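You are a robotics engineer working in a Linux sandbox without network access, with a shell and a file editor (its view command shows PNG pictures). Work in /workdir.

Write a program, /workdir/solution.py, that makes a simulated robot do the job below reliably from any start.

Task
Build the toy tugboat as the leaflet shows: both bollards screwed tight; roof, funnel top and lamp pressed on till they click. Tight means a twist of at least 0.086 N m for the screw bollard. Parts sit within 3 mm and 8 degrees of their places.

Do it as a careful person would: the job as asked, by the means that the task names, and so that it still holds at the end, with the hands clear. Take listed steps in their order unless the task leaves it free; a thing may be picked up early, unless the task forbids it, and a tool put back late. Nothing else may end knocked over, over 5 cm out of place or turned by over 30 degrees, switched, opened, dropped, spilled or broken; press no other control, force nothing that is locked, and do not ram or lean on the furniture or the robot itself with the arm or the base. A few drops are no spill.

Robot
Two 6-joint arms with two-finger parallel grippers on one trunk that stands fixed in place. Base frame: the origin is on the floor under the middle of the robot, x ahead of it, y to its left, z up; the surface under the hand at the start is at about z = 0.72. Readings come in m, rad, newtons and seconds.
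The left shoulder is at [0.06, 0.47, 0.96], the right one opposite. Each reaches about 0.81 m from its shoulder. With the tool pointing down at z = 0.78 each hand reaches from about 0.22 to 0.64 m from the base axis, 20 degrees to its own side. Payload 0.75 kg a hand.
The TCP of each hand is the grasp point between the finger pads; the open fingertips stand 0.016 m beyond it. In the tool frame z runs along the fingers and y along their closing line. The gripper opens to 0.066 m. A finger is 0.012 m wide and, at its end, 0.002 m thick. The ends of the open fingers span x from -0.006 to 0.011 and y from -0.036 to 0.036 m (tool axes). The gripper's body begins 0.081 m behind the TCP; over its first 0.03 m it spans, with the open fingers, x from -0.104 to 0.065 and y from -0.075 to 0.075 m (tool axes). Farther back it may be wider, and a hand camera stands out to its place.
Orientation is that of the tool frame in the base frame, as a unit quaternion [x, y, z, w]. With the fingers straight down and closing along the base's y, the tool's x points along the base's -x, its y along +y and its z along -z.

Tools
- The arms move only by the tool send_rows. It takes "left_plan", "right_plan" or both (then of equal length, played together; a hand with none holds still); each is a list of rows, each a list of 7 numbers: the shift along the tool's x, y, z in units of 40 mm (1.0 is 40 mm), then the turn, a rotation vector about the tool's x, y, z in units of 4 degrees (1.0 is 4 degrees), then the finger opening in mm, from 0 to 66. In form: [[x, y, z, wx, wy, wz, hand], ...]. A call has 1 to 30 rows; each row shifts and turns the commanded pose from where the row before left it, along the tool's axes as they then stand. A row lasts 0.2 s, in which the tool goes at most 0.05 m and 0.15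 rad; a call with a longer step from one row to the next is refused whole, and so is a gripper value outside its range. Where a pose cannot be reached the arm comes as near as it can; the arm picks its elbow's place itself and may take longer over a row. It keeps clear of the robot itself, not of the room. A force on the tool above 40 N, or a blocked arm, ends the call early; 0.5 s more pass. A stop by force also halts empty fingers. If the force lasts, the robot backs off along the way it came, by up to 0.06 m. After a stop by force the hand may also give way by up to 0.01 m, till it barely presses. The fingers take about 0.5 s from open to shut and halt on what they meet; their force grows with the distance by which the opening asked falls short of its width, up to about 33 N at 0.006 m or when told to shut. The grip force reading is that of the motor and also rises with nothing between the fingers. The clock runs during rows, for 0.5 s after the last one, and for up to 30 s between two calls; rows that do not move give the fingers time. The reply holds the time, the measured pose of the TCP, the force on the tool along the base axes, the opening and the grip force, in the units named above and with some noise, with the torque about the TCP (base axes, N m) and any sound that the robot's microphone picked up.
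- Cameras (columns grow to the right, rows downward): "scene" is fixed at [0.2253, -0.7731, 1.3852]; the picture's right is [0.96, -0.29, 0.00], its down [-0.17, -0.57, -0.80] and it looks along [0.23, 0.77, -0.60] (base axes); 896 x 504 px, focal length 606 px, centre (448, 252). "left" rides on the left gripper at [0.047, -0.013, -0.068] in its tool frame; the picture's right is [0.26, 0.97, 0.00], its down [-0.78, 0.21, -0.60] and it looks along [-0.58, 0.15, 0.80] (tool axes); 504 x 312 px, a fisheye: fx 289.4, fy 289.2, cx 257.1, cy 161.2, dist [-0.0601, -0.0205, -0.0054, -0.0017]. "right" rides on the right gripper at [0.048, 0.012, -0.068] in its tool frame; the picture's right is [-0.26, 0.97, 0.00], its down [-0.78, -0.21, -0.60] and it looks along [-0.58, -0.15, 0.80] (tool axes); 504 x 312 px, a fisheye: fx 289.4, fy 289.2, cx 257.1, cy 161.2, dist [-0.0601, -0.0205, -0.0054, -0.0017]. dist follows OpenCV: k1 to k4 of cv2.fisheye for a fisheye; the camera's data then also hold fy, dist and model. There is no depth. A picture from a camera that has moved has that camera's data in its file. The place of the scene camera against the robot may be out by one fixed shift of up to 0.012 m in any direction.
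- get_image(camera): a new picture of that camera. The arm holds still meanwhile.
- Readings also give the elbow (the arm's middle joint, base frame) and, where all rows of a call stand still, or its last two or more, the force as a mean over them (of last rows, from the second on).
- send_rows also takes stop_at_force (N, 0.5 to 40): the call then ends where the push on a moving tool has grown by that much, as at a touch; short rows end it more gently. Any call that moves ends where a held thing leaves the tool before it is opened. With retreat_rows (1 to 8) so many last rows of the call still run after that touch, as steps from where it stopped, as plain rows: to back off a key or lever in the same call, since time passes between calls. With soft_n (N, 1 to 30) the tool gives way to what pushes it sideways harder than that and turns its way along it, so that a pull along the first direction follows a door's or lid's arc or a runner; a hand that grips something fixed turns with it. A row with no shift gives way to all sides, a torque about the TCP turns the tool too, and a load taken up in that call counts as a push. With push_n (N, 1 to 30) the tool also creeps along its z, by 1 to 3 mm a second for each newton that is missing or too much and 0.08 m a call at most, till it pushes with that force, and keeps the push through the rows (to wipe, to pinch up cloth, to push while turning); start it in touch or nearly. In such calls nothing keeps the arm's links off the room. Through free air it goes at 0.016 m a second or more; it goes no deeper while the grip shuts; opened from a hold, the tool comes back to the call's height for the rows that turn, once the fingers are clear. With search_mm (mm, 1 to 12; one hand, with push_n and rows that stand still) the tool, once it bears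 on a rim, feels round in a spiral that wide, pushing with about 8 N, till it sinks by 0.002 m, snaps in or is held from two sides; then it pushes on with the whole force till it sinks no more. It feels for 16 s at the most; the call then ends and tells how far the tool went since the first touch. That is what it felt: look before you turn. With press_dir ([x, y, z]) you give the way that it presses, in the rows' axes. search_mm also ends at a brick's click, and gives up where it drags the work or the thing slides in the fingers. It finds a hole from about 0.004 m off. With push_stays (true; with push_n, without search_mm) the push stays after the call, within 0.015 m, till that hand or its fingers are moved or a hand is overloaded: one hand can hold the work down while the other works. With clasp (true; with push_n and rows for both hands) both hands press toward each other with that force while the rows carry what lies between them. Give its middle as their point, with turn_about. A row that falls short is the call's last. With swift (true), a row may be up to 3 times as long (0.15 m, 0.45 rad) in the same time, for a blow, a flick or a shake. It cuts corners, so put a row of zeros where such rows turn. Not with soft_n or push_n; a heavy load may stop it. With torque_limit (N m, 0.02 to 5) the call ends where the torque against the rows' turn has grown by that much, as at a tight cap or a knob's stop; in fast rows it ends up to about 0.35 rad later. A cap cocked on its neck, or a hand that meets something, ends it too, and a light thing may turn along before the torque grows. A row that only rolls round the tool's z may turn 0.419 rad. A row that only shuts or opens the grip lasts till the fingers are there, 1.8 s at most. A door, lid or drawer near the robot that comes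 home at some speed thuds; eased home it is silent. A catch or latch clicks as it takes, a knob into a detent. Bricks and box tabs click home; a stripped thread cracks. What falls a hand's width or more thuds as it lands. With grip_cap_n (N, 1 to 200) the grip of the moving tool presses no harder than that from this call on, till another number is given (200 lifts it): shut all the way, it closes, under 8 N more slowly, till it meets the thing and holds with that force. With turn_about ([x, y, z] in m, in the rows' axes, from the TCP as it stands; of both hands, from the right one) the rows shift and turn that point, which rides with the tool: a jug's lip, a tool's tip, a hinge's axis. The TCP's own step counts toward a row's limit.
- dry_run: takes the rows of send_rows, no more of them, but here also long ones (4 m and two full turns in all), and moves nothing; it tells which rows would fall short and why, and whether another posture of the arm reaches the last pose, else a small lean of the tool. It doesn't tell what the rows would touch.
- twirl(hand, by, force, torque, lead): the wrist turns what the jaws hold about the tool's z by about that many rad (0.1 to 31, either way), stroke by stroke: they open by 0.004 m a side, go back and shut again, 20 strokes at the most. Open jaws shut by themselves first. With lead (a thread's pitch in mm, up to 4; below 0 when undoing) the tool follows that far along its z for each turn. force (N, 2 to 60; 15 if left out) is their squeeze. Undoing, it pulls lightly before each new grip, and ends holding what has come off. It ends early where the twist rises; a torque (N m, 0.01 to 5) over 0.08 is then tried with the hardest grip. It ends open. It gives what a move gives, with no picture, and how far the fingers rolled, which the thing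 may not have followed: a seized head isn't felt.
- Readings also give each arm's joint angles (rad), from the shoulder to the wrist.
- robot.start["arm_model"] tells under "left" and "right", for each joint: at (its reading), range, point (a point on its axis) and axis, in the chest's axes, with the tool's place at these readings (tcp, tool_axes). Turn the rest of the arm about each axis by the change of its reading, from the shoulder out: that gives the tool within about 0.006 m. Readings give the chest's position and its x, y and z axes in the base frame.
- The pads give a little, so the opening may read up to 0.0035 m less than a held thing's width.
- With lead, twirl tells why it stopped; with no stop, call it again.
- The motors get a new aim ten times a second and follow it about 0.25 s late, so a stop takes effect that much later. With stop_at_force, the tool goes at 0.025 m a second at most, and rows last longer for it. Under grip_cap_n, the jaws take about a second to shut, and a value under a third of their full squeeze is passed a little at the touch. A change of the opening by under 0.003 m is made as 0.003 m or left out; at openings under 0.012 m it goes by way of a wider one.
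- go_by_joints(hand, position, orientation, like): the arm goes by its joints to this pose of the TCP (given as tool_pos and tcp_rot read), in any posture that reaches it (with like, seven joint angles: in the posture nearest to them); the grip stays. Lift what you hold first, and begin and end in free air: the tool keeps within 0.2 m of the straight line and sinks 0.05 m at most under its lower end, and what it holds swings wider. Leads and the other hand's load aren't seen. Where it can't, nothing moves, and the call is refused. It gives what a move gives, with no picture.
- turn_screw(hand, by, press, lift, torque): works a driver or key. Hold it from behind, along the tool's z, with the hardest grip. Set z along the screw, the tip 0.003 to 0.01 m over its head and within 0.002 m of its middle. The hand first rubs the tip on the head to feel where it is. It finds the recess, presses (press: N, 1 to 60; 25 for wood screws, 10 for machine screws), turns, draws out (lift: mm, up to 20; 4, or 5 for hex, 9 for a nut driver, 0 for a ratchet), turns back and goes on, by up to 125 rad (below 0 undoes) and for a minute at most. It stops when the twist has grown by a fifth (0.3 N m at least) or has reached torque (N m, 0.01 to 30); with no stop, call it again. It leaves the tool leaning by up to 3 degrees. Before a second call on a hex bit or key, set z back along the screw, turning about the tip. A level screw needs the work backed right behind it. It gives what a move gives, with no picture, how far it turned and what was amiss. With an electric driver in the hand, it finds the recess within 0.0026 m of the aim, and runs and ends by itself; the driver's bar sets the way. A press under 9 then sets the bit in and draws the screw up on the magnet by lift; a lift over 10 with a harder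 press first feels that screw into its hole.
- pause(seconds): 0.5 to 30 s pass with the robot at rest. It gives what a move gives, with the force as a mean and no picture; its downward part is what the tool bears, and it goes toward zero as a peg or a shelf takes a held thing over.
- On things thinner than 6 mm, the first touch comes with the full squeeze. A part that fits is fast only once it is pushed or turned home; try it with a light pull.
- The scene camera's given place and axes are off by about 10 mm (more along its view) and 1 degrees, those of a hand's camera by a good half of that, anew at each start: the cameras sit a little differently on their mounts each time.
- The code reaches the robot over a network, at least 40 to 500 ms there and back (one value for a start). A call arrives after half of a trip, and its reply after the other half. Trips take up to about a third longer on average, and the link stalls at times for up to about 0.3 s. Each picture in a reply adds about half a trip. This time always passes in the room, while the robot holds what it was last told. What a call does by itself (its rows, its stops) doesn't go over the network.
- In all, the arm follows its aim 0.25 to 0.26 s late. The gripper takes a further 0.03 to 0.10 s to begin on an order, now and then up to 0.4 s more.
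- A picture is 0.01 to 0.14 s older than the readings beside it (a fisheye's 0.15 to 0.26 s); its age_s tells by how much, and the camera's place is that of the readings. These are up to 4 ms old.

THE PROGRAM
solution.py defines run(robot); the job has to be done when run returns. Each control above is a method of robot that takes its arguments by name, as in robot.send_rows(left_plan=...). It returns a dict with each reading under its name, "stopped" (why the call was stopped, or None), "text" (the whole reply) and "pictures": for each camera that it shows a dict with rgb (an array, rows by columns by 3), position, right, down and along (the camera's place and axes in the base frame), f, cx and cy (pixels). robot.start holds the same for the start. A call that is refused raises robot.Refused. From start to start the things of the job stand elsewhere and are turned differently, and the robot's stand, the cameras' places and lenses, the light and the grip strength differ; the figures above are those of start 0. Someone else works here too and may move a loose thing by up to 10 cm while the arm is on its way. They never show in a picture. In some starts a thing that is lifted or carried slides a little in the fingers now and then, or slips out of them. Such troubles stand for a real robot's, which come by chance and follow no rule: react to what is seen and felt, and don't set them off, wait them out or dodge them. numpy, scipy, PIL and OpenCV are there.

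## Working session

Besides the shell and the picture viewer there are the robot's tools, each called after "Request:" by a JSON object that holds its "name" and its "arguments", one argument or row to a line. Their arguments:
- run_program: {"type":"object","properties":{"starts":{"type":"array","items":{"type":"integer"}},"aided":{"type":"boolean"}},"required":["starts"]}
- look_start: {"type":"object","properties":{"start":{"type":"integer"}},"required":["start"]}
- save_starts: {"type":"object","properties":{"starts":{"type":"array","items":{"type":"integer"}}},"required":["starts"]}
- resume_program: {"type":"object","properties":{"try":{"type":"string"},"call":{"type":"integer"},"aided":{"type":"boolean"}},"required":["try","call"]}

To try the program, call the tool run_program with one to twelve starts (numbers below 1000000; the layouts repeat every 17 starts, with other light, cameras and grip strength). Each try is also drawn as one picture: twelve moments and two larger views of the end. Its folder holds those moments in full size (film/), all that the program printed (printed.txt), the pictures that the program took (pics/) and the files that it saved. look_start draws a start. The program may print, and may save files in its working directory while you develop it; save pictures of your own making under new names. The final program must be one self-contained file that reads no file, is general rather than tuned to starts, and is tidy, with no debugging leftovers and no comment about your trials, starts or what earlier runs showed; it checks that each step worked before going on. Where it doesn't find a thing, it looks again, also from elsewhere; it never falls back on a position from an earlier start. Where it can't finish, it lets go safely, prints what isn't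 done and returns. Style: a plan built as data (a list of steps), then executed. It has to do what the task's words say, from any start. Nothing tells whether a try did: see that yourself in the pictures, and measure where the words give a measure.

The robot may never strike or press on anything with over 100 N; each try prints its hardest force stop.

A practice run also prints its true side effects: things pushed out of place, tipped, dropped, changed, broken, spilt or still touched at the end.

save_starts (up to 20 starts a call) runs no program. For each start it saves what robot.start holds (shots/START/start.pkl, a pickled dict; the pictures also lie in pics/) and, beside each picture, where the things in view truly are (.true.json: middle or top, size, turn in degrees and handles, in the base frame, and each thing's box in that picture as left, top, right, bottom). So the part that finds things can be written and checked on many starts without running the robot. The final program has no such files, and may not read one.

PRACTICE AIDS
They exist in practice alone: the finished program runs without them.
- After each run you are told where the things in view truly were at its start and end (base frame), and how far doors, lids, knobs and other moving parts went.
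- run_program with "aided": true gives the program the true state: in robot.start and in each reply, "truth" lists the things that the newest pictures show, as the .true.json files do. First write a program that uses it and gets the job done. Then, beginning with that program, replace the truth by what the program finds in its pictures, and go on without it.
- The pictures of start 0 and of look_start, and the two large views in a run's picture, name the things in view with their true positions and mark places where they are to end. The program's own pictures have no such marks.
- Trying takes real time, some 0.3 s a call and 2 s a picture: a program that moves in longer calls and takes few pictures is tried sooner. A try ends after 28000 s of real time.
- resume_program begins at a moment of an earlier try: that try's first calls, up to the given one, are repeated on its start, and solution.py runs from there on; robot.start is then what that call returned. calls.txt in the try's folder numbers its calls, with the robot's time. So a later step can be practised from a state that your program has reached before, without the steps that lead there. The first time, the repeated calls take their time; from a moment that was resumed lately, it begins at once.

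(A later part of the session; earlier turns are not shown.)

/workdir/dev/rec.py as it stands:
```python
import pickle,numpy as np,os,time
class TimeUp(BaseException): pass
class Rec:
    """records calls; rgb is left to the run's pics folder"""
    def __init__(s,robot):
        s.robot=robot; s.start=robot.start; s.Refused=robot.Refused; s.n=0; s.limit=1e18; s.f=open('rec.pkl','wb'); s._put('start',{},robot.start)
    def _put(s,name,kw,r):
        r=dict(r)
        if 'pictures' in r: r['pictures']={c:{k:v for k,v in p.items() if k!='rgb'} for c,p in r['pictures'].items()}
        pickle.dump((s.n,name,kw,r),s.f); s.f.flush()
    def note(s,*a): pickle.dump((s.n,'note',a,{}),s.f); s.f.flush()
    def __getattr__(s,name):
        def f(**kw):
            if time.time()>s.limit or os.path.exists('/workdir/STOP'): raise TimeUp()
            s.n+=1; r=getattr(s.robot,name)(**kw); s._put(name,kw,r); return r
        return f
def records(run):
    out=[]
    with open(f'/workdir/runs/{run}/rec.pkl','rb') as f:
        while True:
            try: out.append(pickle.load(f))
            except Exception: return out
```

```bash
cd /workdir && cat src/arm.py dev/harness.py build.py src/head.txt
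```

```text
from vis import *
# ---------------------------------------------------------------- the arms

SHOULDERS = {"left": (0.06, 0.47, 0.96), "right": (0.06, -0.47, 0.96)}
MOUNTS = {"left": (0.0475, -0.0126, -0.0674, -0.5443, -0.4190, 1.2634),
          "right": (0.0475, 0.0126, -0.0672, -0.4489, -0.5820, 1.7590)}
UPPER_ARM, FOREARM, HAND = np.array([0.06, 0.0, 0.3]), 0.3, 0.1998
TOOL_AXES = np.array([[0.0, 0, 1], [0, 1, 0], [-1, 0, 0]])
JOINT_LOW = np.array([-2.9, -1.5, 0.36, -2.4, 0.26, -2.95])
JOINT_HIGH = np.array([2.9, 1.235, 2.75, 2.4, 2.1, 2.95])
AIM_HIGH = np.array([3.0, 1.212, 3.0, 3.0, 2.18, 3.03])
COMPLIANCE = 1 / np.array([260.0, 380, 330, 110, 55, 15])
GOING_ON, TURNING_BACK = np.array([0.3, 0.06, 0.1]), np.array([6.0, 9, 9])
JIGGLE = np.outer([1, -0.8, 0.55, -0.35, 0], [0, 0, 0, 0.016, 0.016, 0.024])
SWELLING = np.array([0.45, 0.6, 0.7, 0.8, 0.9, 1, 1, 1, 1, 0.85, 0.65, 0.45, 0.25, 0])
WIDE_OPEN = 66 * MM
ROW_UNITS = np.repeat([40 * MM, np.radians(4)], 3)


def linkage(joints):
    """Axes and pivots of the six joints and the tool's pose, all seen from the shoulder."""
    waist = rot_z(joints[0])
    upper = waist @ rot_y(joints[1])
    fore = upper @ rot_y(joints[2] - np.pi / 2)
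    cuff = fore @ rot_x(joints[3]) @ rot_y(joints[4])
    elbow = upper @ UPPER_ARM
    wrist = elbow + fore[:, 0] * FOREARM
    axes = np.array([UP, waist[:, 1], waist[:, 1], fore[:, 0], cuff[:, 1], cuff[:, 0]])
    pivots = np.array([np.zeros(3), np.zeros(3), elbow, wrist, wrist, wrist])
    return axes, pivots, frame(wrist + cuff[:, 0] * HAND, cuff @ rot_x(joints[5]) @ TOOL_AXES)


def jacobian(joints, point=(0, 0, 0)):
    """Shift of a point of the tool and turn of the tool for each joint, in the shoulder's axes."""
    axes, pivots, tool = linkage(joints)
    return np.hstack([cross(axes, carry(tool, point) - pivots), axes]).T


def joints_for(tool):
    """Joint angles for one or many tool poses seen from the shoulder; nan where the arm is too short."""
    x, y, z = tool[..., :3, 0], tool[..., :3, 1], tool[..., :3, 2]
    wrist = tool[..., :3, 3] - z * HAND
    waist, out, up = np.arctan2(wrist[..., 1], wrist[..., 0]), np.hypot(wrist[..., 0], wrist[..., 1]), wrist[..., 2]
    upper, span = np.linalg.norm(UPPER_ARM), np.hypot(out, up)
    cosine = (upper ** 2 + span ** 2 - FOREARM ** 2) / (2 * upper * span)
    rise = np.arctan2(out, up) - np.arccos(np.where(np.abs(cosine) <= 1, cosine, np.nan))
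    shoulder = rise - np.arctan2(UPPER_ARM[0], UPPER_ARM[2])
    dip = np.arctan2(out - upper * np.sin(rise), up - upper * np.cos(rise))
    ahead = np.stack([np.cos(waist) * np.sin(dip), np.sin(waist) * np.sin(dip), np.cos(dip)], -1)
    aside = np.stack([-np.sin(waist), np.cos(waist), 0 * waist], -1)
    roll = np.arctan2((aside * z).sum(-1), -(cross(ahead, aside) * z).sum(-1))
    bend = np.arccos(np.clip((ahead * z).sum(-1), -1, 1))
    twist = np.arctan2((ahead * y).sum(-1), -(ahead * x).sum(-1))
    return np.stack([waist, shoulder, dip - shoulder, roll, bend, twist], -1)


def tool_turn(yaw, tilt):
    """The tool pointing down and tilted toward the heading `yaw`, with its camera behind."""
    return rot_z(yaw) @ rot_y(-tilt) @ np.diag([-1.0, 1, -1])


def eased(count):
    """Fractions of a move that starts and ends gently."""
    speed = np.minimum(np.minimum(np.arange(count) + 0.6, 0.5 * np.arange(count)[::-1] + 0.2), 1.6)
    return np.cumsum(speed) / speed.sum()


def note(*a): pass  #DEV


class Setback(Exception):
    """Something did not work, and the step has to be taken up anew."""


class Arm:
    """One arm with its calibration. It makes up for the lag that friction gives each joint."""

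    def __init__(self, link, side):
        self.link, self.side, self.mirror = link, side, 1 if side == "right" else -1
        self.shoulder = frame(SHOULDERS[side])
        self.nominal_mount = nudge(np.array(MOUNTS[side]))
        self.base, self.zero, self.mount, self.trim = self.shoulder.copy(), np.zeros(6), self.nominal_mount.copy(), np.eye(4)
        self.grip, self.board_colour = WIDE_OPEN, np.array(PAINTS["teal"], float)
        self.way, self.learnt, self.shakes, self.shunned = np.zeros(6), np.zeros((2, 6)), 0, []
        self.read(link.reply)
        self.aim = self.joints.copy()
        self.rest = self.joints_at(frame((0.33, -0.47 * self.mirror, 1.0), tool_turn(0, 0)))

    def read(self, reply):
        side, mirror = self.side, self.mirror
        self.angles = np.array(reply[f"{side}_joint angles"])[[0, 1, 3, 4, 5, 6]] * (mirror, 1, 1, mirror, 1, mirror)
        self.joints = self.fused(frame(reply[f"{side}_tool_pos"], Rotation.from_quat(reply[f"{side}_tcp_rot"]).as_matrix()))
        self.opening = reply[f"{side}_opening"]
        self.force = np.array(reply[f"{side}_force"])
        self.twist = np.array(reply[f"{side}_ft_torque"]) @ -linkage(self.joints)[2][:3, 2]

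    def fused(self, reading):
        """The joint angles that agree best with both the coarse joint readings and a reading of the tool's pose."""
        tool, read = linkage(self.angles)[2], inverse(self.shoulder) @ reading
        miss = np.concatenate([read[:3, 3] - tool[:3, 3], vector_of(read[:3, :3] @ tool[:3, :3].T)])
        weight = np.repeat([1 / 0.05, 1 / 1.2], 3)
        slope = jacobian(self.angles) * weight[:, None]
        return self.angles + np.linalg.solve(slope.T @ slope + np.eye(6) / 1.5 ** 2, slope.T @ (miss * weight))

    def photograph(self):
        picture = Picture(self.link.robot.get_image(camera=self.side)["pictures"][self.side])
        self.joints = self.fused(picture.given @ inverse(self.nominal_mount))
        return picture

    def pose_at(self, joints):
        return self.trim @ self.base @ linkage(joints + self.zero)[2]

    @property
    def pose(self):
        return self.pose_at(self.joints)

    def joints_at(self, pose):
        return joints_for(inverse(self.trim @ self.base) @ pose) - self.zero

    def reaches(self, pose):
        joints = self.joints_at(pose)
        return ((joints > JOINT_LOW) & (joints < JOINT_HIGH)).all(-1)

    def bearing(self, point):
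        return np.arctan2(*(point - self.base[:3, 3])[1::-1])

    def lag(self, joints, way):
        """How far each joint comes to rest from its aim after moving the given way."""
        pivots = linkage(joints)[1]
        outward = np.array([np.cos(joints[0]), np.sin(joints[0]), 0])
        load = max((7.4 * pivots[2] + 12.3 * pivots[3]) @ outward + 0.3, 2.0)
        rising = np.array([-4.8, 0.8 * load, 0.5, -3.0, -3.0, -6.0]) * 1e-3 + self.learnt[0]
        falling = np.array([4.8, 4.2 * load, 23.0, 3.5, 4.5, 6.0]) * 1e-3 + self.learnt[1]
        return (rising + falling) / 2 + way * (rising - falling) / 2

    def send(self, aims, **options):
        """Play a series of aims for the joints, one a row."""
        def step_between(first, second):
            return step_of(inverse(linkage(first)[2]) @ linkage(second)[2])

        stops = [self.aim]
        for aim in np.minimum(aims, AIM_HIGH):
            step = step_between(stops[-1], aim)
            count = int(max(np.linalg.norm(step[:3]) / 0.046, np.linalg.norm(step[3:]) / 0.14)) + 1
            stops.extend(np.linspace(stops[-1], aim, count + 1)[1:])
        for start in range(0, len(stops) - 1, 30):
            some = stops[start:start + 31]
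            rows = [[*(step_between(a, b) / ROW_UNITS).tolist(), self.grip / MM] for a, b in zip(some, some[1:])]
            reply = self.link.call("send_rows", **{f"{self.side}_plan": rows}, **options)
            self.aim = some[-1]
            trouble = reply["stopped"] or next((key for key in reply if "out of reach" in key), None)
            if trouble:
                self.aim, self.way = self.joints.copy(), np.zeros(6)
                raise Setback(f"the {self.side} arm was stopped: {trouble}")

    def follow(self, path, free=True, settle=0, **options):
        """Take the joints through a path, one point a row, and wait some rows. Only moves in free air teach the lag."""
        start, held, aim, aims = self.joints, self.joints.copy(), self.aim.copy(), []
        for k, joints in enumerate(path):
            ahead = path[min(k + 1, len(path) - 1)] - held
            turning = (ahead * self.way <= 0) & (np.abs(ahead) > np.array([1, 2, 3, 1, 1, 2]) * 1e-3)
            self.way = np.where(turning, np.sign(ahead), self.way)
            moving = turning | ((joints - held) * self.way > 1e-5)
            held = np.where(moving, joints, held)
            aim = np.where(moving, joints - self.lag(joints, self.way), aim)
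            aims.append(aim)
        self.send(aims + [aim] * settle, **options)
        if free:
            miss = np.clip(self.joints - self.aim - self.lag(self.joints, self.way), -0.01, 0.01)
            moved = np.abs(held - start) > 1e-3
            for row, way in enumerate((1, -1)):
                self.learnt[row] = np.clip(self.learnt[row] + 0.4 * miss * (moved & (self.way == way)), -0.015, 0.015)

    def rows_along(self, way, pace=1.0):
        """Rows of a move through a series of joint angles."""
        poses = [linkage(joints)[2] for joints in way]
        steps = np.array([step_of(inverse(a) @ b) for a, b in zip(poses, poses[1:])])
        gone = np.append(0, np.cumsum(np.max([np.linalg.norm(steps[:, :3], axis=1) / 0.038, np.linalg.norm(steps[:, 3:], axis=1) / 0.13,
                                              np.abs(np.diff(way, axis=0)).max(1) / 0.2], 0) + 1e-9))
        marks = eased(int(gone[-1] / pace + 2.8)) * gone[-1]
        return np.column_stack([np.interp(marks, gone, angles) for angles in way.T])

    def path_to(self, start, goal, pace=1.0):
        """Rows of a move that is straight in the joints."""
        return self.rows_along(np.linspace(start, goal, 5), pace)

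    def lines(self, *goals, pace=1.0):
        """Rows of straight moves of the tool from where it is through some poses."""
        poses = []
        for first, goal in zip((self.pose, *goals), goals):
            turn, shift = vector_of(first[:3, :3].T @ goal[:3, :3]), goal[:3, 3] - first[:3, 3]
            length = max(np.linalg.norm(shift) / 0.02, np.linalg.norm(turn) / 0.1)
            if length > 0.03 or not poses:
                poses += [frame(first[:3, 3] + shift * part, first[:3, :3] @ rot_of(turn * part)) for part in eased(int(length / pace + 2.6))]
        path = self.joints_at(np.array(poses))
        if not ((path > JOINT_LOW - 0.1) & (path < JOINT_HIGH + 0.06)).all():
            raise Setback(f"the {self.side} arm cannot follow its line")
        return path

    def offset(self, goal, marks):
        """How far some points of the tool are from where they are in `goal`: sideways at most, and upward on average."""
        miss = carry(self.pose, marks) - carry(goal, marks)
        return np.hypot(miss[:, 0], miss[:, 1]).max(), miss[:, 2].mean()

    def steer(self, goal, marks, drop=0.0, circle=0.0):
        """A small, exact move that brings the marks over their places in `goal` and lowers them by `drop`.

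        The big joints rather go on the way they last went, as far as their stops allow. The wrist does the rest, with a jiggle
        that beats its friction or, to feel for a hole, in circles of some radius."""
        axes, pose, joints = (self.trim @ self.base)[:3, :3], self.pose, self.joints + self.zero
        slopes = [np.kron(np.eye(2), axes) @ jacobian(joints, mark) for mark in marks]
        across, upward = 1 / np.sqrt(len(marks)), 0.4 if drop else 0.15
        slope = np.vstack([across * each[:2] for each in slopes] + [upward * np.mean(slopes, 0)[2], 0.012 * slopes[0][3:]])
        miss = np.concatenate([0.7 * across * (carry(goal, marks) - carry(pose, marks))[:, :2].ravel(), [-upward * drop],
                               0.012 * vector_of(goal[:3, :3] @ pose[:3, :3].T)])
        choices = []
        for big in np.ndindex(2, 2, 2):
            some = slope * (*big, 1, 1, 1)
            step = np.linalg.solve(some.T @ some + 1e-5 * np.eye(6), some.T @ miss)
            toll = np.where((step * self.way)[:3] > 0, GOING_ON, TURNING_BACK) @ big
            toll += 20 * (np.mean(slopes, 0)[2] @ step > -drop / 2 and drop > 0)
            toll += 1000 * (step[1] > max(AIM_HIGH[1] + 0.01 - self.joints[1], 0))
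            choices.append((np.linalg.norm(slope @ step - miss) ** 2 + toll * MM ** 2, step))
        step = min(choices, key=lambda choice: choice[0])[1]
        way = np.where(step == 0, self.way, np.sign(step)) * (1, 1, 1, 0, 0, 0)
        start = self.aim + self.lag(self.joints, self.way) - self.lag(self.joints, way)
        self.way, self.shakes = way, self.shakes + 1
        wobble = JIGGLE * (-1) ** self.shakes
        if circle:
            turn = np.arange(len(SWELLING)) * 0.42 * np.pi + self.shakes
            roll = np.sin(turn) / max(np.sin(joints[4]), 0.45)
            wobble = np.column_stack([np.zeros((len(turn), 3)), roll, np.cos(turn), 1.5 * np.cos(0.7 * turn) - roll * np.cos(joints[4])])
            wobble *= SWELLING[:, None] * circle / HAND
        self.send(start + step * np.minimum(np.arange(1, len(wobble) + 1) / 2, 1)[:, None] + wobble)

    def push(self, pose, point, force):
        """Push a point of the tool straight down with some force, keeping it over its place in `pose`."""
        joints = self.joints_at(shifted(pose, UP * self.offset(pose, point[None])[1]))
        torque = jacobian(joints + self.zero, point)[2] * -force
        self.way = np.sign(torque) * (np.abs(torque) > 0.03 * force)
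        aim = joints + COMPLIANCE * torque - self.lag(joints, self.way)
        self.send([(self.aim + aim) / 2, aim, aim, aim])

    def turn(self, poses, **options):
        """Go through some poses; tells whether a limit on the twist stopped the hand on the way."""
        try:
            self.follow(self.joints_at(poses), free=False, **options)
        except Setback as stop:
            note('      stop', str(stop))  #DEV
            if "torque" not in str(stop):
                raise
            return True
        return False

    def ease_off(self):
        """Stop pushing and stay in place, readier to sink than to rise."""
        self.way = -np.sign(jacobian(self.joints)[2]) * (0, 1, 1, 0, 0, 0)
        self.send([self.joints - self.lag(self.joints, self.way)] * 2)

    def set_grip(self, opening, rows=1, **options):
        opening = float(np.clip(opening, 0, WIDE_OPEN))
        if opening != self.grip or options:
            self.grip = opening
            self.send([self.aim] * rows, **options)

    def get_in_step(self):
        """Tell the arm its aim outright, so that the rows that follow start from a known pose."""
        aim = self.joints - self.lag(self.joints, np.zeros(6))
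        pose = self.shoulder @ linkage(aim)[2]
        try:
            reply = self.link.call("go_by_joints", hand=self.side, position=pose[:3, 3].tolist(),
                                   orientation=Rotation.from_matrix(pose[:3, :3]).as_quat().tolist(),
                                   like=self.link.reply[f"{self.side}_joint angles"])
        except Setback as trouble:
            note('!! sync refused', str(trouble))  #DEV
            return
        self.aim, self.way = self.joints.copy() if reply["stopped"] else aim, np.zeros(6)


class Link:
    """The line to the robot; every reply updates both arms, and the clicks that are heard are counted."""

    def __init__(self, robot):
        self.robot, self.reply, self.clicks = robot, robot.start, 0
        self.arms = [Arm(self, side) for side in ("right", "left")]

    def call(self, name, **arguments):
        try:
            self.reply = getattr(self.robot, name)(**arguments)
        except self.robot.Refused as refusal:
            raise Setback(f"the robot refused a move: {refusal}")
        self.clicks += any(sound in str(self.reply.get("heard")) for sound in ("snap", "click"))
        for arm in self.arms:
            arm.read(self.reply)
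        return self.reply
"""dev harness: logging, overlays and state pickles"""
import sys; sys.path[:0]=['/workdir/src','/workdir/dev','/workdir']
import job as jobmod,pickle,time,os,traceback
from job import *
from rec import Rec,TimeUp
from draw import overlay
np.set_printoptions(linewidth=250,suppress=True,legacy='1.25',precision=2)
U=np.array([MM]*3+[np.pi/180]*3)
KINDS={k.name:k for k in KIT+[HULL,DECK_PLATE,BOARD]}
class H: job=None; robot=None; base=0; log=None
def fmt(x):
    if isinstance(x,Shot):
        n=H.robot.n+H.base; B=H.job.bench
        cv2.imwrite(f'o{n:04d}.jpg',overlay(x.picture,x.camera,[(p.shape,p.pose) for p in B.parts]+x.hand(),reach=2,spacing=3.0)); 
        pickle.dump(dict(side=x.arm.side,camera=x.camera,mount=x.arm.mount,opening=x.opening,parts=[(p.kind.name,p.pose) for p in B.parts]),open(f'o{n:04d}.pkl','wb'))
        return f'o{n:04d}'
    if isinstance(x,np.ndarray): return '['+' '.join(f'{v:.1f}' for v in (x/U if x.shape==(6,) else x.ravel()))+']'
    if isinstance(x,list): return '['+','.join(fmt(v) for v in x)+']'
    if isinstance(x,tuple): return '/'.join(fmt(v) for v in x)
    if isinstance(x,(float,np.floating)): return f'{x:.2f}'
    return str(x)
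def note(*a):
    H.log and H.log.write(f'{H.robot.n+H.base:4d} '+' '.join(fmt(x) for x in a)+'\n'); H.log and H.log.flush()
for m in list(sys.modules.values()):
    if getattr(m,'__file__',None) and '/workdir/src' in m.__file__: m.note=note
def save(job,tag):
    B=job.bench; P=B.parts; ix=lambda p:None if p is None else P.index(p); n=H.robot.n+H.base
    st=dict(n=n,arms=[{k:v for k,v in a.__dict__.items() if k!='link'} for a in B.arms],parts=[(p.kind.name,p.pose,p.fitted) for p in P],missing=[k.name for k in B.missing],
        hull=ix(B.hull),board=ix(B.board),leads=B.leads,done={k:ix(p) for k,p in job.fitted.items() if p in P},hand={k:v for k,v in job.hand.__dict__.items() if k not in('bench','arm','part')},arm=job.hand.arm and job.hand.arm.side,part=ix(job.hand.part))
    pickle.dump(st,open(f'state{n:04d}.pkl','wb')); note('== saved',tag)
def restore(job,path):
    st=pickle.load(open(path,'rb')); B=job.bench; H.base=st['n']
    for a,d in zip(B.arms,st['arms']): a.__dict__.update(d)
    B.parts=[Part(KINDS[k],p) for k,p,f in st['parts']]
    for p,x in zip(B.parts,st['parts']): p.fitted=x[2]
    g=lambda i:None if i is None else B.parts[i]
    B.missing=[KINDS[k] for k in st['missing']]; B.hull,B.board=g(st['hull']),g(st['board']); B.leads=st.get('leads',[]); job.fitted={k:g(i) for k,i in st['done'].items()}
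    job.hand.__dict__.update(st['hand']); job.hand.part=g(st['part']); job.hand.arm=st['arm'] and [a for a in B.arms if a.side==st['arm']][0]
def begin(robot,state=None):
    H.robot=Rec(robot); H.log=open('log.txt','w'); H.job=job=Job(H.robot)
    if state: restore(job,state)
    open('base','w').write(str(H.base))
    return job
def dev_run(robot,skip=(),limit=100,state=None,until=None):
    """the real job, but a failed step does not end it"""
    job=begin(robot,state); H.robot.limit=time.time()+limit*60; t0=time.time()
    STEPS[:]=[s for s in STEPS if not any(k in s.name for k in skip)]
    if until: del STEPS[[s.name for s in STEPS].index(until)+1:]
    real=job.persist; bad=[]
    def persist(name,action,*a):
        if state and name in('survey','clearing the way'): return
        if a and a[0].host not in job.fitted or name in bad: return
        if name=='inspection': STEPS[:]=[s for s in STEPS if s.name in job.fitted]
        try: real(name,action,*a)
        except Exception as e:
            note('!!!! FAILED',name,str(e) if isinstance(e,Setback) else traceback.format_exc()); print('FAILED',name,repr(e)[:200]); bad.append(name)
            if name in('survey','deck') or len(bad)>3 or not isinstance(e,Setback): raise TimeUp()
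            if a:
                for q in job.bench.loose(a[0].kind):
                    if q.misfit(job.seat(a[0]))[0]<0.006: q.fitted=True
            try: job.hand.recover()
            except Exception: note('!!!! recover',traceback.format_exc()); raise TimeUp()
        note('time',name,round(job.link.reply['clock']),'real',round(time.time()-t0),'cpu',round(time.process_time())); save(job,name)
    job.persist=persist
    try: job.build(); persist('winding up',job.wind_up)
    except TimeUp: print('TIME UP')
    print('undone',[s.name for s in job.undone],'astray',[s.name for s in job.astray])
def inject(p,kinds=None):
    """now and then open the fingers in the middle of a carry"""
    real,real_call,seen=Bench.go,Link.call,{}
    rng=np.random.default_rng(int(time.time()*1e6)%2**31+os.getpid()); armed=[]
    def go(self,arm,joints,ground,load=NOTHING):
        part=H.job.hand.part
        if len(load) and part and seen.get(part.kind,0)<KIT.count(part.kind)+(part.kind is DECK_PLATE) and rng.random()<(p.get(part.kind.name,p['*'])):
            seen[part.kind]=seen.get(part.kind,0)+1; armed.append(arm)
        try: return real(self,arm,joints,ground,load)
        finally: armed.clear()
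    def call(self,name,**kw):
        if armed and name=='send_rows' and len(kw.get(armed[0].side+'_plan',[]))>4:
            arm=armed.pop(); rows=[list(r) for r in kw[arm.side+'_plan']]; k=int(rng.integers(1,len(rows)-2)); rows=rows[:k+3]
            for r in rows[k:]: r[6]=min(66,arm.opening/MM+6)
            real_call(self,name,**{arm.side+'_plan':rows}); real_call(self,name,**{arm.side+'_plan':[[0]*7]})
            note('!! INJECT',H.job.hand.part.kind.name,k,arm.pose[:3,3]/MM); arm.get_in_step(); raise Setback('injected drop')
        return real_call(self,name,**kw)
    Bench.go,Link.call=go,call
"""concatenate the sources into one tidy file"""
import re,sys
ORDER='geo vis arm parts space scene bench plan steps work job'.split()
out=[open('/workdir/src/head.txt').read().rstrip('\n')+'\n']
for name in ORDER:
    lines=[l for l in open(f'/workdir/src/{name}.py').read().split('\n') if '#DEV' not in l and not re.match(r'from \w+ import \*',l)]
    out.append('\n'.join(lines).strip('\n')+'\n')
text=out[0]+out[1]+''.join('\n\n'+t for t in out[2:])
text=re.sub(r'\n{4,}','\n\n\n',text)
open(sys.argv[1] if len(sys.argv)>1 else '/workdir/solution.py','w').write(text)
"""Builds the toy tugboat.

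The hands' cameras survey the table: models of the parts are fitted to the pictures, which also calibrates the arms.
Then the list STEPS is worked through. Each part is gripped, lowered into its seat, screwed or pressed if that is asked,
and looked at in its place. A step that goes wrong is taken up anew from a fresh look.
"""
```

```bash
cd /workdir && cat dev/t57.py; echo ------; cat dev/t56.py; echo -----; diff src_bak_032/scene.py src/scene.py; diff src_bak_032/bench.py src/bench.py; cat dev/t43.py; cat dev/t53.py
```

```text
"""all recorded seeks: candidates of both searches against the truth"""
from t43 import *
import re,replay
NAMES={'deck':'toy tug deck','cabin':'toy tug cabin','mast':'toy mast','barrel':'toy barrel','bollard':'screw bollard','roof':'wheelhouse roof'}
def seeks(run):
    for line in open(f'/workdir/runs/{run}/log.txt'):
        m=re.match(r'\s*(\d+)\s+seek \[(.*?)\] \[(.*?)\] (.*)',line)
        if m and len(m[4].split())>1: yield int(m[1]),np.array(m[2].split(),float)/1000,m[3].split(','),len(m[4].split())
def scene_of(run,hi,k):
    look_of(run,hi); R,G=replay._c[run]; ks=[x for x in sorted(G) if x<=hi][-k:]
    shots,_=shots_of(run,ks[0],hi)
    o=pickle.load(open(f'/workdir/runs/{run}/o{hi:04d}.pkl','rb')); P=[Part(KINDS[k],p) for k,p in o['parts']]
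    for p in P: p.fitted=p.kind in(HULL,BOARD) or p.middle[2]>0.775
    first=[p.pose.copy() for p in P]
    for s in shots:
        register(s,P,{p:play(p) for p in P},[p for p in P if p.fitted and p.kind is not BOARD],DRIFT,(8,4,2))
        for p,f in zip(P,first): p.pose=f.copy()
    return shots,P,[x for r in R if r[0] in ks for x in r[3].get('truth',[])]
if __name__=='__main__':
  for run in sys.argv[1:]:
    for j,(n,c,kinds,k) in enumerate(seeks(run)):
        if run in('032_start4','033_start37') and j%4: continue
        shots,P,truth=scene_of(run,n,k); Ly=Layers(shots,P,c[:2]-0.15,c[:2]+0.15,2*MM)
        for name in dict.fromkeys(kinds):
            kind=KINDS[name]; T=[np.array(x['centre']) for x in truth if x['name']==NAMES.get(name,name)]
            def tell(w,cnt,d): return f"{w:.2f}/{cnt} {np.degrees(lean(d.pose)):.0f}d {min([np.linalg.norm(t-d.middle)*1000 for t in T] or [-1]):.0f}mm"
            old=sorted([s for r in range(len(kind.rests)) for s in suspects(Ly,shots,P,kind,r,1,False)],key=lambda s:-s[0])[:2] if kind is not DECK_PLATE else []
            new=[]
            for sc,pose in sorted(propped(shots,P,Ly,kind),key=lambda x:-x[0])[:4]:
                d=Part(kind,pose); w,cnt=merit(shots,P,d,LEANING*(3,3,3,1,1,1) if kind is DECK_PLATE else LEANING,(14,10,6,3,2)); new.append((w,f'{sc:.0f}:'+tell(w,cnt,d)))
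            print(run[:3],run[9:],n,name,'OLD',' | '.join(tell(w,merit(shots,P,d,FLAT*1e-3,(2,))[1],d) for w,d in old),'NEW',' | '.join(x[1] for x in sorted(new)[::-1][:2]),flush=True)
------
from t43 import *
def case(run,lo,hi,kind,c,show=False):
    st=pickle.load(open(sorted(glob.glob(f'/workdir/runs/{run}/state*.pkl'))[-1],'rb'))
    shots,_=shots_of(run,lo,hi)
    o=pickle.load(open(f'/workdir/runs/{run}/o{hi:04d}.pkl','rb')); P=[Part(KINDS[k],p) for k,p in o['parts']]
    for p in P: p.fitted=p.kind in(HULL,BOARD) or p.middle[2]>0.775
    first=[p.pose.copy() for p in P]
    for s in shots:
        register(s,P,{p:play(p) for p in P},[p for p in P if p.fitted and p.kind is not BOARD],DRIFT,(8,4,2))
        for p,f in zip(P,first): p.pose=f.copy()
    c=np.array(c); t=time.time(); Ly=Layers(shots,P,c-0.15,c+0.15,2*MM)
    out=sorted(propped(shots,P,Ly,kind),key=lambda x:-x[0]); t=time.time()-t; res=[]
    for sc,pose in out:
        res.append(max([(merit(shots,P,d,LEANING*(3,3,3,1,1,1),(26,20,14,10,6,3,2))[0],sc,d) for d in (Part(kind,pose),Part(kind,pose@frame(rot=rot_z(np.pi))))],key=lambda x:x[0]))
    print(run,lo,len(shots),f'{t:.1f}s',' | '.join(f'{sc:.0f} {w:.2f} {(d.middle*1000).round().astype(int).tolist()} {np.degrees(lean(d.pose)):.0f}' for w,sc,d in res),flush=True)
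    d=max(res,key=lambda x:x[0])[2]
    if show: cv2.imwrite('/workdir/v/a.png',np.hstack([overlay(s.picture,s.camera,[(p.shape,p.pose) for p in P+[d]],reach=2,spacing=3.0) for s in shots]))
    return d
if __name__=='__main__':
    d=case('033_start46',1054,1063,CABIN_BOX,(0.525,-0.02),True); pickle.dump(d.pose,open('cab46.pkl','wb'))
    case('033_start46',1064,1073,CABIN_BOX,(0.67,-0.07))
    case('032_start4',406,414,DECK_PLATE,(0.555,0.03)); case('032_start4',435,445,DECK_PLATE,(0.43,0.12)); case('032_start4',415,423,DECK_PLATE,(0.555,0.02)); case('032_start4',468,478,DECK_PLATE,(0.43,-0.06))
    case('033_start37',657,665,CABIN_BOX,(0.52,0)); case('033_start37',678,688,CABIN_BOX,(0.668,-0.11)); case('033_start37',727,735,CABIN_BOX,(0.58,0.12)); case('033_start37',774,782,CABIN_BOX,(0.58,-0.055))
    case('033_start37',878,886,CABIN_BOX,(0.58,-0.245))
-----
4a5
> LEANING = np.array([6 * MM] * 3 + [0.2] * 3)
325a327,366
> 
> 
> def propped(shots, known, layers, kind):
>     """The poses, whatever they lean on, in which a part best covers its colours in the pictures; they are bred in a few flocks."""
>     draw, shape, views = np.random.default_rng(0), kind.shape, []
>     corners = shape.vertices[shape.quads]
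>     areas = np.linalg.norm(cross(corners[:, 2] - corners[:, 0], corners[:, 3] - corners[:, 1]), axis=1) * (shape.paints >= 0)
>     faces = np.searchsorted(np.cumsum(areas), np.linspace(0, areas.sum(), 302)[1:-1])
>     blend = np.einsum("pi,pj->pij", *(np.column_stack([share, 1 - share]) for share in draw.random((2, len(faces)))))
>     points = np.einsum("pk,pkd->pd", blend.reshape(-1, 4), corners[faces][:, [0, 1, 3, 2]]) - shape.middle
>     for shot in shots:
>         depth, hue = shot.sketch([(part.shape, part.pose) for part in known])
>         odds = shot.picture.hues(np.argwhere(depth > 0)[:, ::-1] * 3 + 1).reshape(*depth.shape, -1) @ ALIKE / 255
>         due = np.where(np.isfinite(depth), hue, HUE_OF["white"])[..., None] == np.arange(len(HUES))
>         gain = odds - (odds * cv2.dilate(due.astype(np.uint8), np.ones((3, 3)))).max(2, keepdims=True) - 0.1
>         views.append((shot.picture, inverse(shot.camera), np.where(shot.guard()[1::3, 1::3], 0, depth + 4 * MM), gain))
> 
>     def scores(placed, normals, paints):
>         cell = np.clip(((placed[..., :2] - layers.low) / layers.cell).astype(int), 0, np.array(layers.floor.shape) - 1)
>         total = -1.0 * (placed[..., 2] < layers.floor[cell[..., 0], cell[..., 1]] - 4 * MM)
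>         for picture, view, depth, gain in views:
>             seen = carry(view, placed)
>             pixels, reach = picture.project(seen), np.linalg.norm(seen, axis=-1)
>             column, row = np.moveaxis(np.clip(pixels, 0, picture.size - 1).astype(int) // 3, -1, 0)
>             facing = 1 if normals is None else np.maximum(-(normals @ view[:3, :3].T * seen).sum(-1) / reach, 0)
>             total = total + gain[row, column, paints] * facing * (picture.holds(pixels) & (reach < depth[row, column]))
>         return total
> 
>     spots = draw.uniform((*layers.low, TABLE_TOP), (*(layers.low + np.array(layers.floor.shape) * layers.cell), BOARD_TOP + 0.11), (60000, 3))
>     spots = spots[np.argsort(-scores(spots[:, None], None, np.unique(shape.paints[faces])).max(1))[:int(8000 * shape.radius)]]
>     for _ in range(6):
>         places, turns = draw.choice(spots, 500), Rotation.from_quat(draw.normal(size=(500, 4))).as_matrix()
>         for stride in np.geomspace(0.5, 0.04, 18):
>             across = turns.transpose(0, 2, 1)
>             totals = scores(points @ across + places[:, None], shape.normals[faces] @ across, shape.paints[faces]).sum(1)
>             totals -= 500 * (len(kind.rests) == 1) * (turns[:, 2, 2] < 0.3)
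>             best, strides = np.argsort(-totals)[:12].repeat(10), stride * (np.arange(120) % 10 / 9)[:, None]
>             places = places[best] + draw.normal(size=(120, 3)) * strides * min(shape.radius, 0.06) * 0.6
>             turns = Rotation.from_rotvec(draw.normal(size=(120, 3)) * strides * 1.5).as_matrix() @ turns[best]
>         yield totals.max(), frame(places[0], turns[0]) @ frame(-shape.middle)
6d5
< LEANING = np.array([6 * MM] * 3 + [0.2] * 3)
207c206
<                  if not usual or rest == (kind is LAMP)
---
>                  if kind is not DECK_PLATE and (not usual or rest == (kind is LAMP))
208a208,209
>         if DECK_PLATE in self.missing:
>             found.append(propped_deck(shots, self.parts, low, high))
"""bundle adjustment of the finished boat: heights and height scales of the parts"""
from replay import *
import copy
def shots_of(run,lo,hi):
    look_of(run,hi); R,G=_c[run_of(run)] if False else __import__('replay')._c[run_of(run)]
    st=pickle.load(open(sorted(glob.glob(f'/workdir/runs/{run}/state*.pkl'))[-1],'rb')); link=L(); link.reply=R[0][3]
    arms={}
    for d in st['arms']:
        a=Arm(link,d['side']); a.__dict__.update(d); a.trim=np.eye(4); arms[a.side]=a
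    out=[]
    for k,(f,kw,r) in G.items():
        if lo<=k<=hi:
            d=dict(r['pictures'][kw['camera']]); d['rgb']=cv2.imread(f)[...,::-1]; a=arms[kw['camera']]; a.read([x[3] for x in R if x[0]<=k and 'left_opening' in x[3]][-1]); p=Picture(d)
            a.joints=a.fused(p.given@inverse(a.nominal_mount)); out.append(Shot(a,p))
    P=[Part(KINDS[k],p) for k,p,f in st['parts']]
    for p in P: p.fitted=True
    return out,P
if __name__=='__main__':
  for run,lo,hi in(('029_start0',1040,1064),('029_start13',977,1000),('029_start14',1166,1190)):
    shots,P=shots_of(run,lo,hi); first=[p.pose.copy() for p in P]
    for s in shots:
        register(s,P,{p:play(p) for p in P},[p for p in P if p.kind is not BOARD],DRIFT*2,(8,4,2))
        for p,f in zip(P,first): p.pose=f.copy()
    n=6*len(shots)+7*len(P); tot=np.zeros(n); scale=np.zeros(len(P))
    spread=np.concatenate([np.tile([5*MM]*3+[0.02]*3,len(shots))]+[[1e-6]*7 if p.kind is HULL else [0.7*MM,0.7*MM,3*MM,0.004,0.004,0.01,0.03] for p in P])
    for p in P: p.shape=copy.copy(p.shape); p.v0=p.shape.vertices.copy()
    for reach in(5,4,3,3,2,2,2):
        found=[(i,s,p,e) for i,s in enumerate(shots) for p,e in s.edges(P,P,reach,2.0)]
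        normal,pull=np.diag(spread**-2),tot/spread**2; fits=[]
        for i,s,p,e in found:
            miss,slope,w=edge_terms(s.picture,inverse(s.camera)@p.pose,e,max(0.6,0.4*reach))
            T=np.hstack([-in_frame(slope,p.pose,s.camera),slope,slope[:,2:3]*e.points[:,2:3]]); ix=np.append(np.arange(6)+6*i,6*len(shots)+7*P.index(p)+np.arange(7))
            normal[np.ix_(ix,ix)]+=T.T@(T*w[:,None]); pull[ix]+=T.T@(w*miss); fits.extend((abs(miss)<0.8)&(w>0))
        step=-np.linalg.solve(normal,pull); tot+=step
        for i,s in enumerate(shots): s.slack=s.slack@nudge(step[6*i:6*i+6])
        for j,p in enumerate(P):
            o=6*len(shots)+7*j; p.pose=p.pose@nudge(step[o:o+6]); p.shape.vertices=p.v0*(1,1,1+tot[o+6])
    print(run,len(shots),np.mean(fits))
    for j,p in sorted(enumerate(P),key=lambda x:first[x[0]][2,3]):
        o=6*len(shots)+7*j; z=(p.pose[2,3]-BOARD_TOP)*1000
        print('  %-18s xy %s  foot %.1f (%+.1f) top %.1f  dheight %+.1f'%(p.kind.name,(tot[o:o+2]*1000).round(1),z,tot[o+2]*1000,z+p.v0[:,2].max()*(1+tot[o+6])*1000,p.v0[:,2].max()*tot[o+6]*1000))
"""can parts be got from every way of lying? random spots on the board"""
from lay import *
import io,contextlib
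class Tele:
    def __init__(s,B,out): s.B,s.out,s.part=B,out,None
    def push(s,part,k): s.out.append(f'PUSH{np.linalg.norm(k.shift)*1000:.0f}'); part.pose=shifted(part.pose,k.shift)
    def take(s,m):
        T=m.part.pose@m.tool; s.part=m.part; s.out.append(f'{m.arm.side[0]}{np.degrees(np.pi-lean(T)):.0f}w{m.width*1000:.0f}({m.toll:.0f})')
    def set_down(s,pose): s.part.pose=pose; s.part=None; s.out.append(f'>{np.degrees(lean(pose)):.0f}')
rng=np.random.default_rng(int(sys.argv[1])); only=sys.argv[2:]
seen=set()
for i,st in enumerate(STEPS):
    if st.kind in seen or only and not any(o in st.name for o in only): continue
    seen.add(st.kind)
    for r,rest in enumerate(st.kind.rests):
        if r==0 and len(st.kind.rests)>1: continue
        res=[]
        for trial in range(2):
            n=int(rng.integers(17)); B=bench_of(n); out=[]; J=Job.__new__(Job); J.bench=B; J.fitted={'hull':B.hull}; J.hand=Tele(B,out)
            for s in STEPS[:i]:
                p=B.loose(s.kind)[0]; p.pose=J.seat(s); p.fitted=True; J.fitted[s.name]=p
            part=B.loose(st.kind)[0]
            for p in B.loose(st.kind)[1:]: B.parts.remove(p)
            g=B.ground(part); seat=J.seat(st)
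            for _ in range(500):
                xy=part.middle[:2]+(seat[:2,3]-part.middle[:2])*rng.random()+rng.normal(size=2)*0.035
                pose=frame((*xy,BOARD_TOP),rot_z(rng.random()*6.28))@rest
                if g.room(lifted(pose,3*MM)[None],part.shape.skin(4*MM))[0]>1 and (np.abs(carry(inverse(B.board.pose),pose[:3,3]))[:2]<(0.33,0.16)).all(): break
            part.pose=pose; t=time.time()
            try: J.fetch(st)
            except Setback as e: out.append('FAIL '+str(e)[:18])
            res.append(f"L{n} {(carry(inverse(B.hull.pose),pose[:3,3])[:2]*1000).round().astype(int).tolist()} {' '.join(out)} {time.time()-t:.0f}s")
        print(st.kind.name,round(np.degrees(lean(rest))),' | '.join(res),flush=True)
```

```bash
cd /workdir && cat src/geo.py | head -120; grep -n "^def \|^class " src/vis.py src/geo.py; cat m.sh; cat dev/lay.py; ls dev
```

```text
import cv2
import numpy as np
from scipy.spatial.transform import Rotation

# ---------------------------------------------------------------- rigid motions

MM = 0.001
UP = np.array([0.0, 0.0, 1.0])


def rot_x(a):
    c, s = np.cos(a), np.sin(a)
    return np.array([[1, 0, 0], [0, c, -s], [0, s, c]])


def rot_y(a):
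    c, s = np.cos(a), np.sin(a)
    return np.array([[c, 0, s], [0, 1, 0], [-s, 0, c]])


def rot_z(a):
    c, s = np.cos(a), np.sin(a)
    return np.array([[c, -s, 0], [s, c, 0], [0, 0, 1]])


def rot_of(vector):
    return cv2.Rodrigues(np.asarray(vector, float))[0]


def vector_of(rot):
    skew = np.array([rot[2, 1] - rot[1, 2], rot[0, 2] - rot[2, 0], rot[1, 0] - rot[0, 1]]) / 2
    sine, cosine = np.linalg.norm(skew), (np.trace(rot) - 1) / 2
    if cosine < -0.9:
        return Rotation.from_matrix(rot).as_rotvec()
    return skew * (np.arctan2(sine, cosine) / sine if sine > 1e-12 else 1.0)


def frame(position=(0, 0, 0), rot=None):
    pose = np.eye(4)
    pose[:3, 3] = position
    if rot is not None:
        pose[:3, :3] = rot
    return pose


def frames(positions, rots):
    poses = np.tile(np.eye(4), (len(rots), 1, 1))
    poses[:, :3, :3], poses[:, :3, 3] = rots, positions
    return poses


def inverse(pose):
    return frame(-pose[:3, :3].T @ pose[:3, 3], pose[:3, :3].T)


def carry(pose, points):
    return np.asarray(points) @ pose[:3, :3].T + pose[:3, 3]


def nudge(step):
    """The pose of a shift (first three numbers) and a turn (last three)."""
    return frame(step[:3], rot_of(step[3:6]))


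def step_of(pose):
    return np.concatenate([pose[:3, 3], vector_of(pose[:3, :3])])


def shifted(pose, by):
    return frame(pose[:3, 3] + by, pose[:3, :3])


def spun(pose, angle, about):
    """A pose turned about the upright line through a point."""
    return frame(about, rot_z(angle)) @ shifted(pose, -about)


def unit(vectors):
    vectors = np.asarray(vectors, float)
    return vectors / np.maximum(np.linalg.norm(vectors, axis=-1, keepdims=True), 1e-12)


def wrap(angle, period=2 * np.pi):
    return (angle + period / 2) % period - period / 2


def heading(pose):
    return np.arctan2(pose[1, 0], pose[0, 0])


def lean(pose):
    return np.arccos(np.clip(pose[2, 2], -1, 1))


def cross(a, b):
    return np.stack([a[..., 1] * b[..., 2] - a[..., 2] * b[..., 1], a[..., 2] * b[..., 0] - a[..., 0] * b[..., 2],
                     a[..., 0] * b[..., 1] - a[..., 1] * b[..., 0]], -1)


# ---------------------------------------------------------------- shapes

class Shape:
    """A rigid body made of coloured four-cornered faces; it is built in millimetres."""

    def __init__(self):
        self.vertices, self.quads, self.colours, self.smooth, self.marks = [], [], [], [], []

    def loft(self, rings, colours, caps=(True, True), smooth=False):
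        """Skin a sequence of counter-clockwise rings of points, given from the bottom up."""
        count, base = len(rings[0]), len(self.vertices)
        if not isinstance(colours, list):
            colours = [colours] * max(len(rings) - 1, 1)
        for ring in rings:
            self.vertices.extend(ring)
        for k in range(len(rings) - 1):
            low, high = base + k * count, base + (k + 1) * count
            for i in range(count):
                j = (i + 1) % count
                self._face([low + i, low + j, high + j, high + i], colours[k], smooth)
        if caps[0]:
src/vis.py:4:class Picture:
src/vis.py:72:def render(camera, bodies, rays):
src/vis.py:87:class Edges:
src/vis.py:97:def expected_edges(picture, camera, bodies, wanted, spacing=4.0, guard=None):
src/vis.py:139:def match_edges(picture, edges, reach):
src/vis.py:166:def edge_terms(picture, local, edges, scale):
src/geo.py:11:def rot_x(a):
src/geo.py:16:def rot_y(a):
src/geo.py:21:def rot_z(a):
src/geo.py:26:def rot_of(vector):
src/geo.py:30:def vector_of(rot):
src/geo.py:38:def frame(position=(0, 0, 0), rot=None):
src/geo.py:46:def frames(positions, rots):
src/geo.py:52:def inverse(pose):
src/geo.py:56:def carry(pose, points):
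src/geo.py:60:def nudge(step):
src/geo.py:65:def step_of(pose):
src/geo.py:69:def shifted(pose, by):
src/geo.py:73:def spun(pose, angle, about):
src/geo.py:78:def unit(vectors):
src/geo.py:83:def wrap(angle, period=2 * np.pi):
src/geo.py:87:def heading(pose):
src/geo.py:91:def lean(pose):
src/geo.py:95:def cross(a, b):
src/geo.py:102:class Shape:
#!/bin/bash
# m.sh RUN cols scale n...
r=$(ls -d /workdir/runs/$1* | head -1); c=$2; s=$3; shift 3; f=""; for n in "$@"; do f="$f $r/o$(printf %04d $n).jpg"; done
python3 /workdir/mont.py /workdir/v/a.png $c $s $f
"""all 17 layouts as light pickles, for offline planning"""
from harness import *
import glob
class L: pass
START=pickle.load(open('/workdir/shots/0/start.pkl','rb')); START.pop('pictures',None)
def bench_of(n):
    A,P=pickle.load(open(f'/workdir/dev/lay/{n}.pkl','rb')); link=L(); link.reply=START
    link.arms=[Arm(link,s) for s in('right','left')]
    for a in link.arms: a.base,a.zero,a.mount=A[a.side]
    B=Bench(link); B.parts=[Part(KINDS[k],p) for k,p in P]; B.missing=[]; B.hull=B.parts[0]; B.board=B.parts[2]; B.hull.fitted=B.board.fitted=True
    return B
if __name__=='__main__':
    os.makedirs('lay',exist_ok=True)
    for f in glob.glob('/workdir/runs/01[01]_start*/cal.pkl'):
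        A,S,P=pickle.load(open(f,'rb')); pickle.dump((A,P),open(f"lay/{f.split('start')[1].split('/')[0]}.pkl",'wb'))
    for f in glob.glob('/workdir/runs/024_start*/state0056.pkl'):
        st=pickle.load(open(f,'rb')); pickle.dump(({a['side']:(a['base'],a['zero'],a['mount']) for a in st['arms']},[(k,p) for k,p,_ in st['parts']]),open(f"lay/{f.split('start')[1].split('/')[0]}.pkl",'wb'))
    for n in range(17):
        B=bench_of(n); inv=inverse(B.hull.pose)
        print(n,len(B.parts),np.round(B.hull.pose[:2,3],3).tolist(),[(p.kind.name,*np.round(carry(inv,p.middle)[:2]*1000).astype(int).tolist()) for p in B.parts[3:] if abs(carry(inv,p.middle)[0])<0.17 and carry(inv,p.middle)[1]>0])
M16.pkl
__pycache__
aims.py
ba.py
ba2.py
cab46.pkl
calls.py
cams0.pkl
colours.pkl
data.py
draw.py
ease.pkl
ex.py
fake.py
finger.pkl
geo.py
harness.py
kin.py
lay
lay.py
leaning.pkl
load.py
params.json
pm.py
rec.py
replay.py
state.pkl
sub.py
t1.py
t10.py
t11.py
t12.py
t13.py
t14.py
t15.py
t16.py
t17.py
t18.py
t19.py
t2.py
t20.py
t21.py
t22.py
t23.py
t24.py
t25.py
t26.py
t27.py
t28.py
t29.py
t3.py
t30.py
t31.py
t32.py
t33.py
t34.py
t35.py
t36.py
t37.py
t38.py
t39.py
t4.py
t40.py
t41.py
t42.py
t43.py
t44.py
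t45.py
t46.py
t47.py
t48.py
t49.py
t5.py
t50.py
t51.py
t52.py
t53.py
t54.py
t55.py
t56.py
t57.py
t6.py
t7.py
t8.py
t9.py
tape.py
vis.py
zoom.py
```

```bash
cd /workdir && cat dev/t47.py | head -30; grep -H "slipped out" runs/0[23]*/log.txt | cut -c1-140; ls runs | tr '\n' ' '
```

```text
"""what slipped, from where, and how it landed"""
from harness import *
from rec import records
import glob
for d in sorted(sum((glob.glob(f'/workdir/runs/{r}*') for r in sys.argv[1:]),[])):
    run=os.path.basename(d)
    if not os.path.exists(d+'/rec.pkl'): continue
    R=records(run); picks=0; out=[]; T=[(n,r['truth']) for n,name,kw,r in R if r.get('truth')]
    L=open(d+'/log.txt').read().split('\n'); grips=[(int(l.split()[0])) for l in L if 'gripped' in l]
    base=int(open(d+'/base').read()) if os.path.exists(d+'/base') else 0
    for i,(n,name,kw,r) in enumerate(R):
        if r.get('stopped') and 'left the tool' in r['stopped']:
            side='left' if 'left hand' in r['stopped'] else 'right'; g=[k for k in grips if k<=n+base]
            if not g or n+base-g[-1]>14: continue
            what=[l for l in L if l.strip() and ' tilt ' in l and int(l.split()[0])<=n+base][-1].split(' tilt ')[0].split(None,1)[1]
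            p=np.array(r[side+'_tool_pos']); p0=np.array(R[g[-1]-base][3][side+'_tool_pos'])
            key=what.rsplit(' ',1)[0].split()[-1]; later=[t for m,ts in T if n+1<=m<=n+14 for t in ts if key in t['name']]
            t=min(later[::-1],key=lambda t:np.linalg.norm(np.array(t['centre'])[:2]-p[:2])) if later else None
            print(run,n+base,'pick no',len(g),'%-22s'%what,'up %.0f across %.0f'%((p-p0)[2]*1000,np.hypot(*(p-p0)[:2])*1000),'->',t and ('off %.0f z %.0f tilt %.0f'%(np.hypot(*(np.array(t['centre'])-p)[:2])*1000,t['foot_top_z'][0]*1000-728,t['tilt'])))
    print(run,'picks',len(grips))
runs/025_start3/log.txt: 504 !! setback funnel top the funnel top has slipped out
runs/029_start16/log.txt: 957 !! setback lamp the lamp has slipped out
002_start0 003_start16 004_start16 005_start16 006_start3 007_start3 007_start8 008_start3 008_start8 010_start4 011_start0 011_start1 011_start10 011_start11 011_start12 011_start15 011_start2 011_start5 011_start6 011_start7 012_start2 013_start2 014_start2 015_start2 016_start2 017_start2 018_start2 019_start2 020_start2 021_start2 022_start2 023_start0 023_start1 023_start2 023_start3 023_start4 023_start5 023_start6 023_start7 024_start13 024_start14 024_start16 024_start3 024_start8 024_start9 025_start0 025_start12 025_start13 025_start16 025_start2 025_start3 025_start6 025_start9 026_start0 026_start1 026_start2 026_start3 026_start4 026_start7 026_start8 026_start9 027_start1 027_start12 027_start13 027_start15 027_start16 027_start5 027_start6 027_start7 028_start12 028_start13 028_start15 028_start16 028_start6 028_start7 029_start0 029_start12 029_start13 029_start14 029_start15 029_start16 029_start6 029_start7 030_start12 031_start1 031_start10 031_start11 031_start2 031_start3 031_start4 031_start5 031_start8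 031_start9 032_start10 032_start11 032_start4 033_start35 033_start36 033_start37 033_start38 033_start39 033_start40 033_start43 033_start46 033_start49 033_start50 
```

```bash
cd /workdir && grep -H "!!" runs/033*/log.txt | cut -c6-150
```

```text
033_start35/log.txt: 960 !! setback lamp the lamp did not go in
033_start36/log.txt: 149 !! INJECT deck 8 [455.3 77.6 837.6]
033_start36/log.txt: 150 !! setback deck injected drop
033_start36/log.txt: 803 !! setback pennant the pennant cannot be placed as it is held
033_start36/log.txt: 825 !! setback pennant the pennant cannot be placed as it is held
033_start36/log.txt: 989 !! setback lamp the lamp did not go in
033_start37/log.txt: 483 !! setback fore bollard the bollard did not come tight
033_start37/log.txt: 646 !! INJECT cabin 8 [524.3 -13.2 855.4]
033_start37/log.txt: 647 !! setback cabin injected drop
033_start37/log.txt: 886 !! setback cabin there is no way to grip the cabin
033_start37/log.txt: 887 !! setback cabin there is no way to grip the cabin
033_start37/log.txt: 888 !! setback cabin there is no way to grip the cabin
033_start37/log.txt: 889 !! setback cabin there is no way to grip the cabin
033_start37/log.txt: 890 !! setback cabin there is no way to grip the cabin
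033_start37/log.txt: 891 !! setback cabin there is no way to grip the cabin
033_start37/log.txt: 891 !!!! FAILED cabin cabin keeps going wrong
033_start38/log.txt: 134 !! setback deck the deck is not where it was
033_start38/log.txt: 587 !! INJECT life ring 1 [478.3 228.9 778.4]
033_start38/log.txt: 588 !! setback port life ring injected drop
033_start39/log.txt: 525 !! setback port barrel the barrel is not where it was
033_start40/log.txt: 145 !! INJECT red funnel ring 15 [354.2 -80.3 769.5]
033_start40/log.txt: 146 !! setback clearing the way injected drop
033_start40/log.txt: 323 !! setback deck the deck is not where it was
033_start40/log.txt: 711 !! setback fore bollard the bollard did not come tight
033_start43/log.txt: 463 !! setback fore bollard the bollard did not come tight
033_start46/log.txt: 318 !! INJECT deck 8 [566.2 -46.8 836.3]
033_start46/log.txt: 319 !! setback deck injected drop
033_start46/log.txt: 612 !! setback aft bollard the bollard did not come tight
033_start46/log.txt: 855 !! setback port barrel the barrel is not where it was
033_start46/log.txt:1051 !! setback cabin the right arm was stopped: stopped in row 12 (right hand): the held thing left the tool; the commanded 
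033_start46/log.txt:1073 !! setback cabin there is no way to grip the cabin
033_start46/log.txt:1074 !! setback cabin there is no way to grip the cabin
033_start46/log.txt:1075 !! setback cabin there is no way to grip the cabin
033_start46/log.txt:1076 !! setback cabin there is no way to grip the cabin
033_start46/log.txt:1077 !! setback cabin there is no way to grip the cabin
033_start46/log.txt:1078 !! setback cabin there is no way to grip the cabin
033_start46/log.txt:1078 !!!! FAILED cabin cabin keeps going wrong
033_start49/log.txt: 169 !! INJECT ballast weight 6 [513.9 129.6 815.4]
033_start49/log.txt: 170 !! setback aft ballast weight injected drop
033_start49/log.txt: 271 !! INJECT deck 8 [454.7 -18.0 838.8]
033_start49/log.txt: 272 !! setback deck injected drop
033_start50/log.txt: 343 !! setback fore bollard the left arm was stopped: stopped in row 9 (left hand): the held thing left the tool; the comman
033_start50/log.txt: 578 !! setback fore bollard the bollard did not come tight
033_start50/log.txt: 887 !! setback upper red funnel ring the red funnel ring did not go in
```

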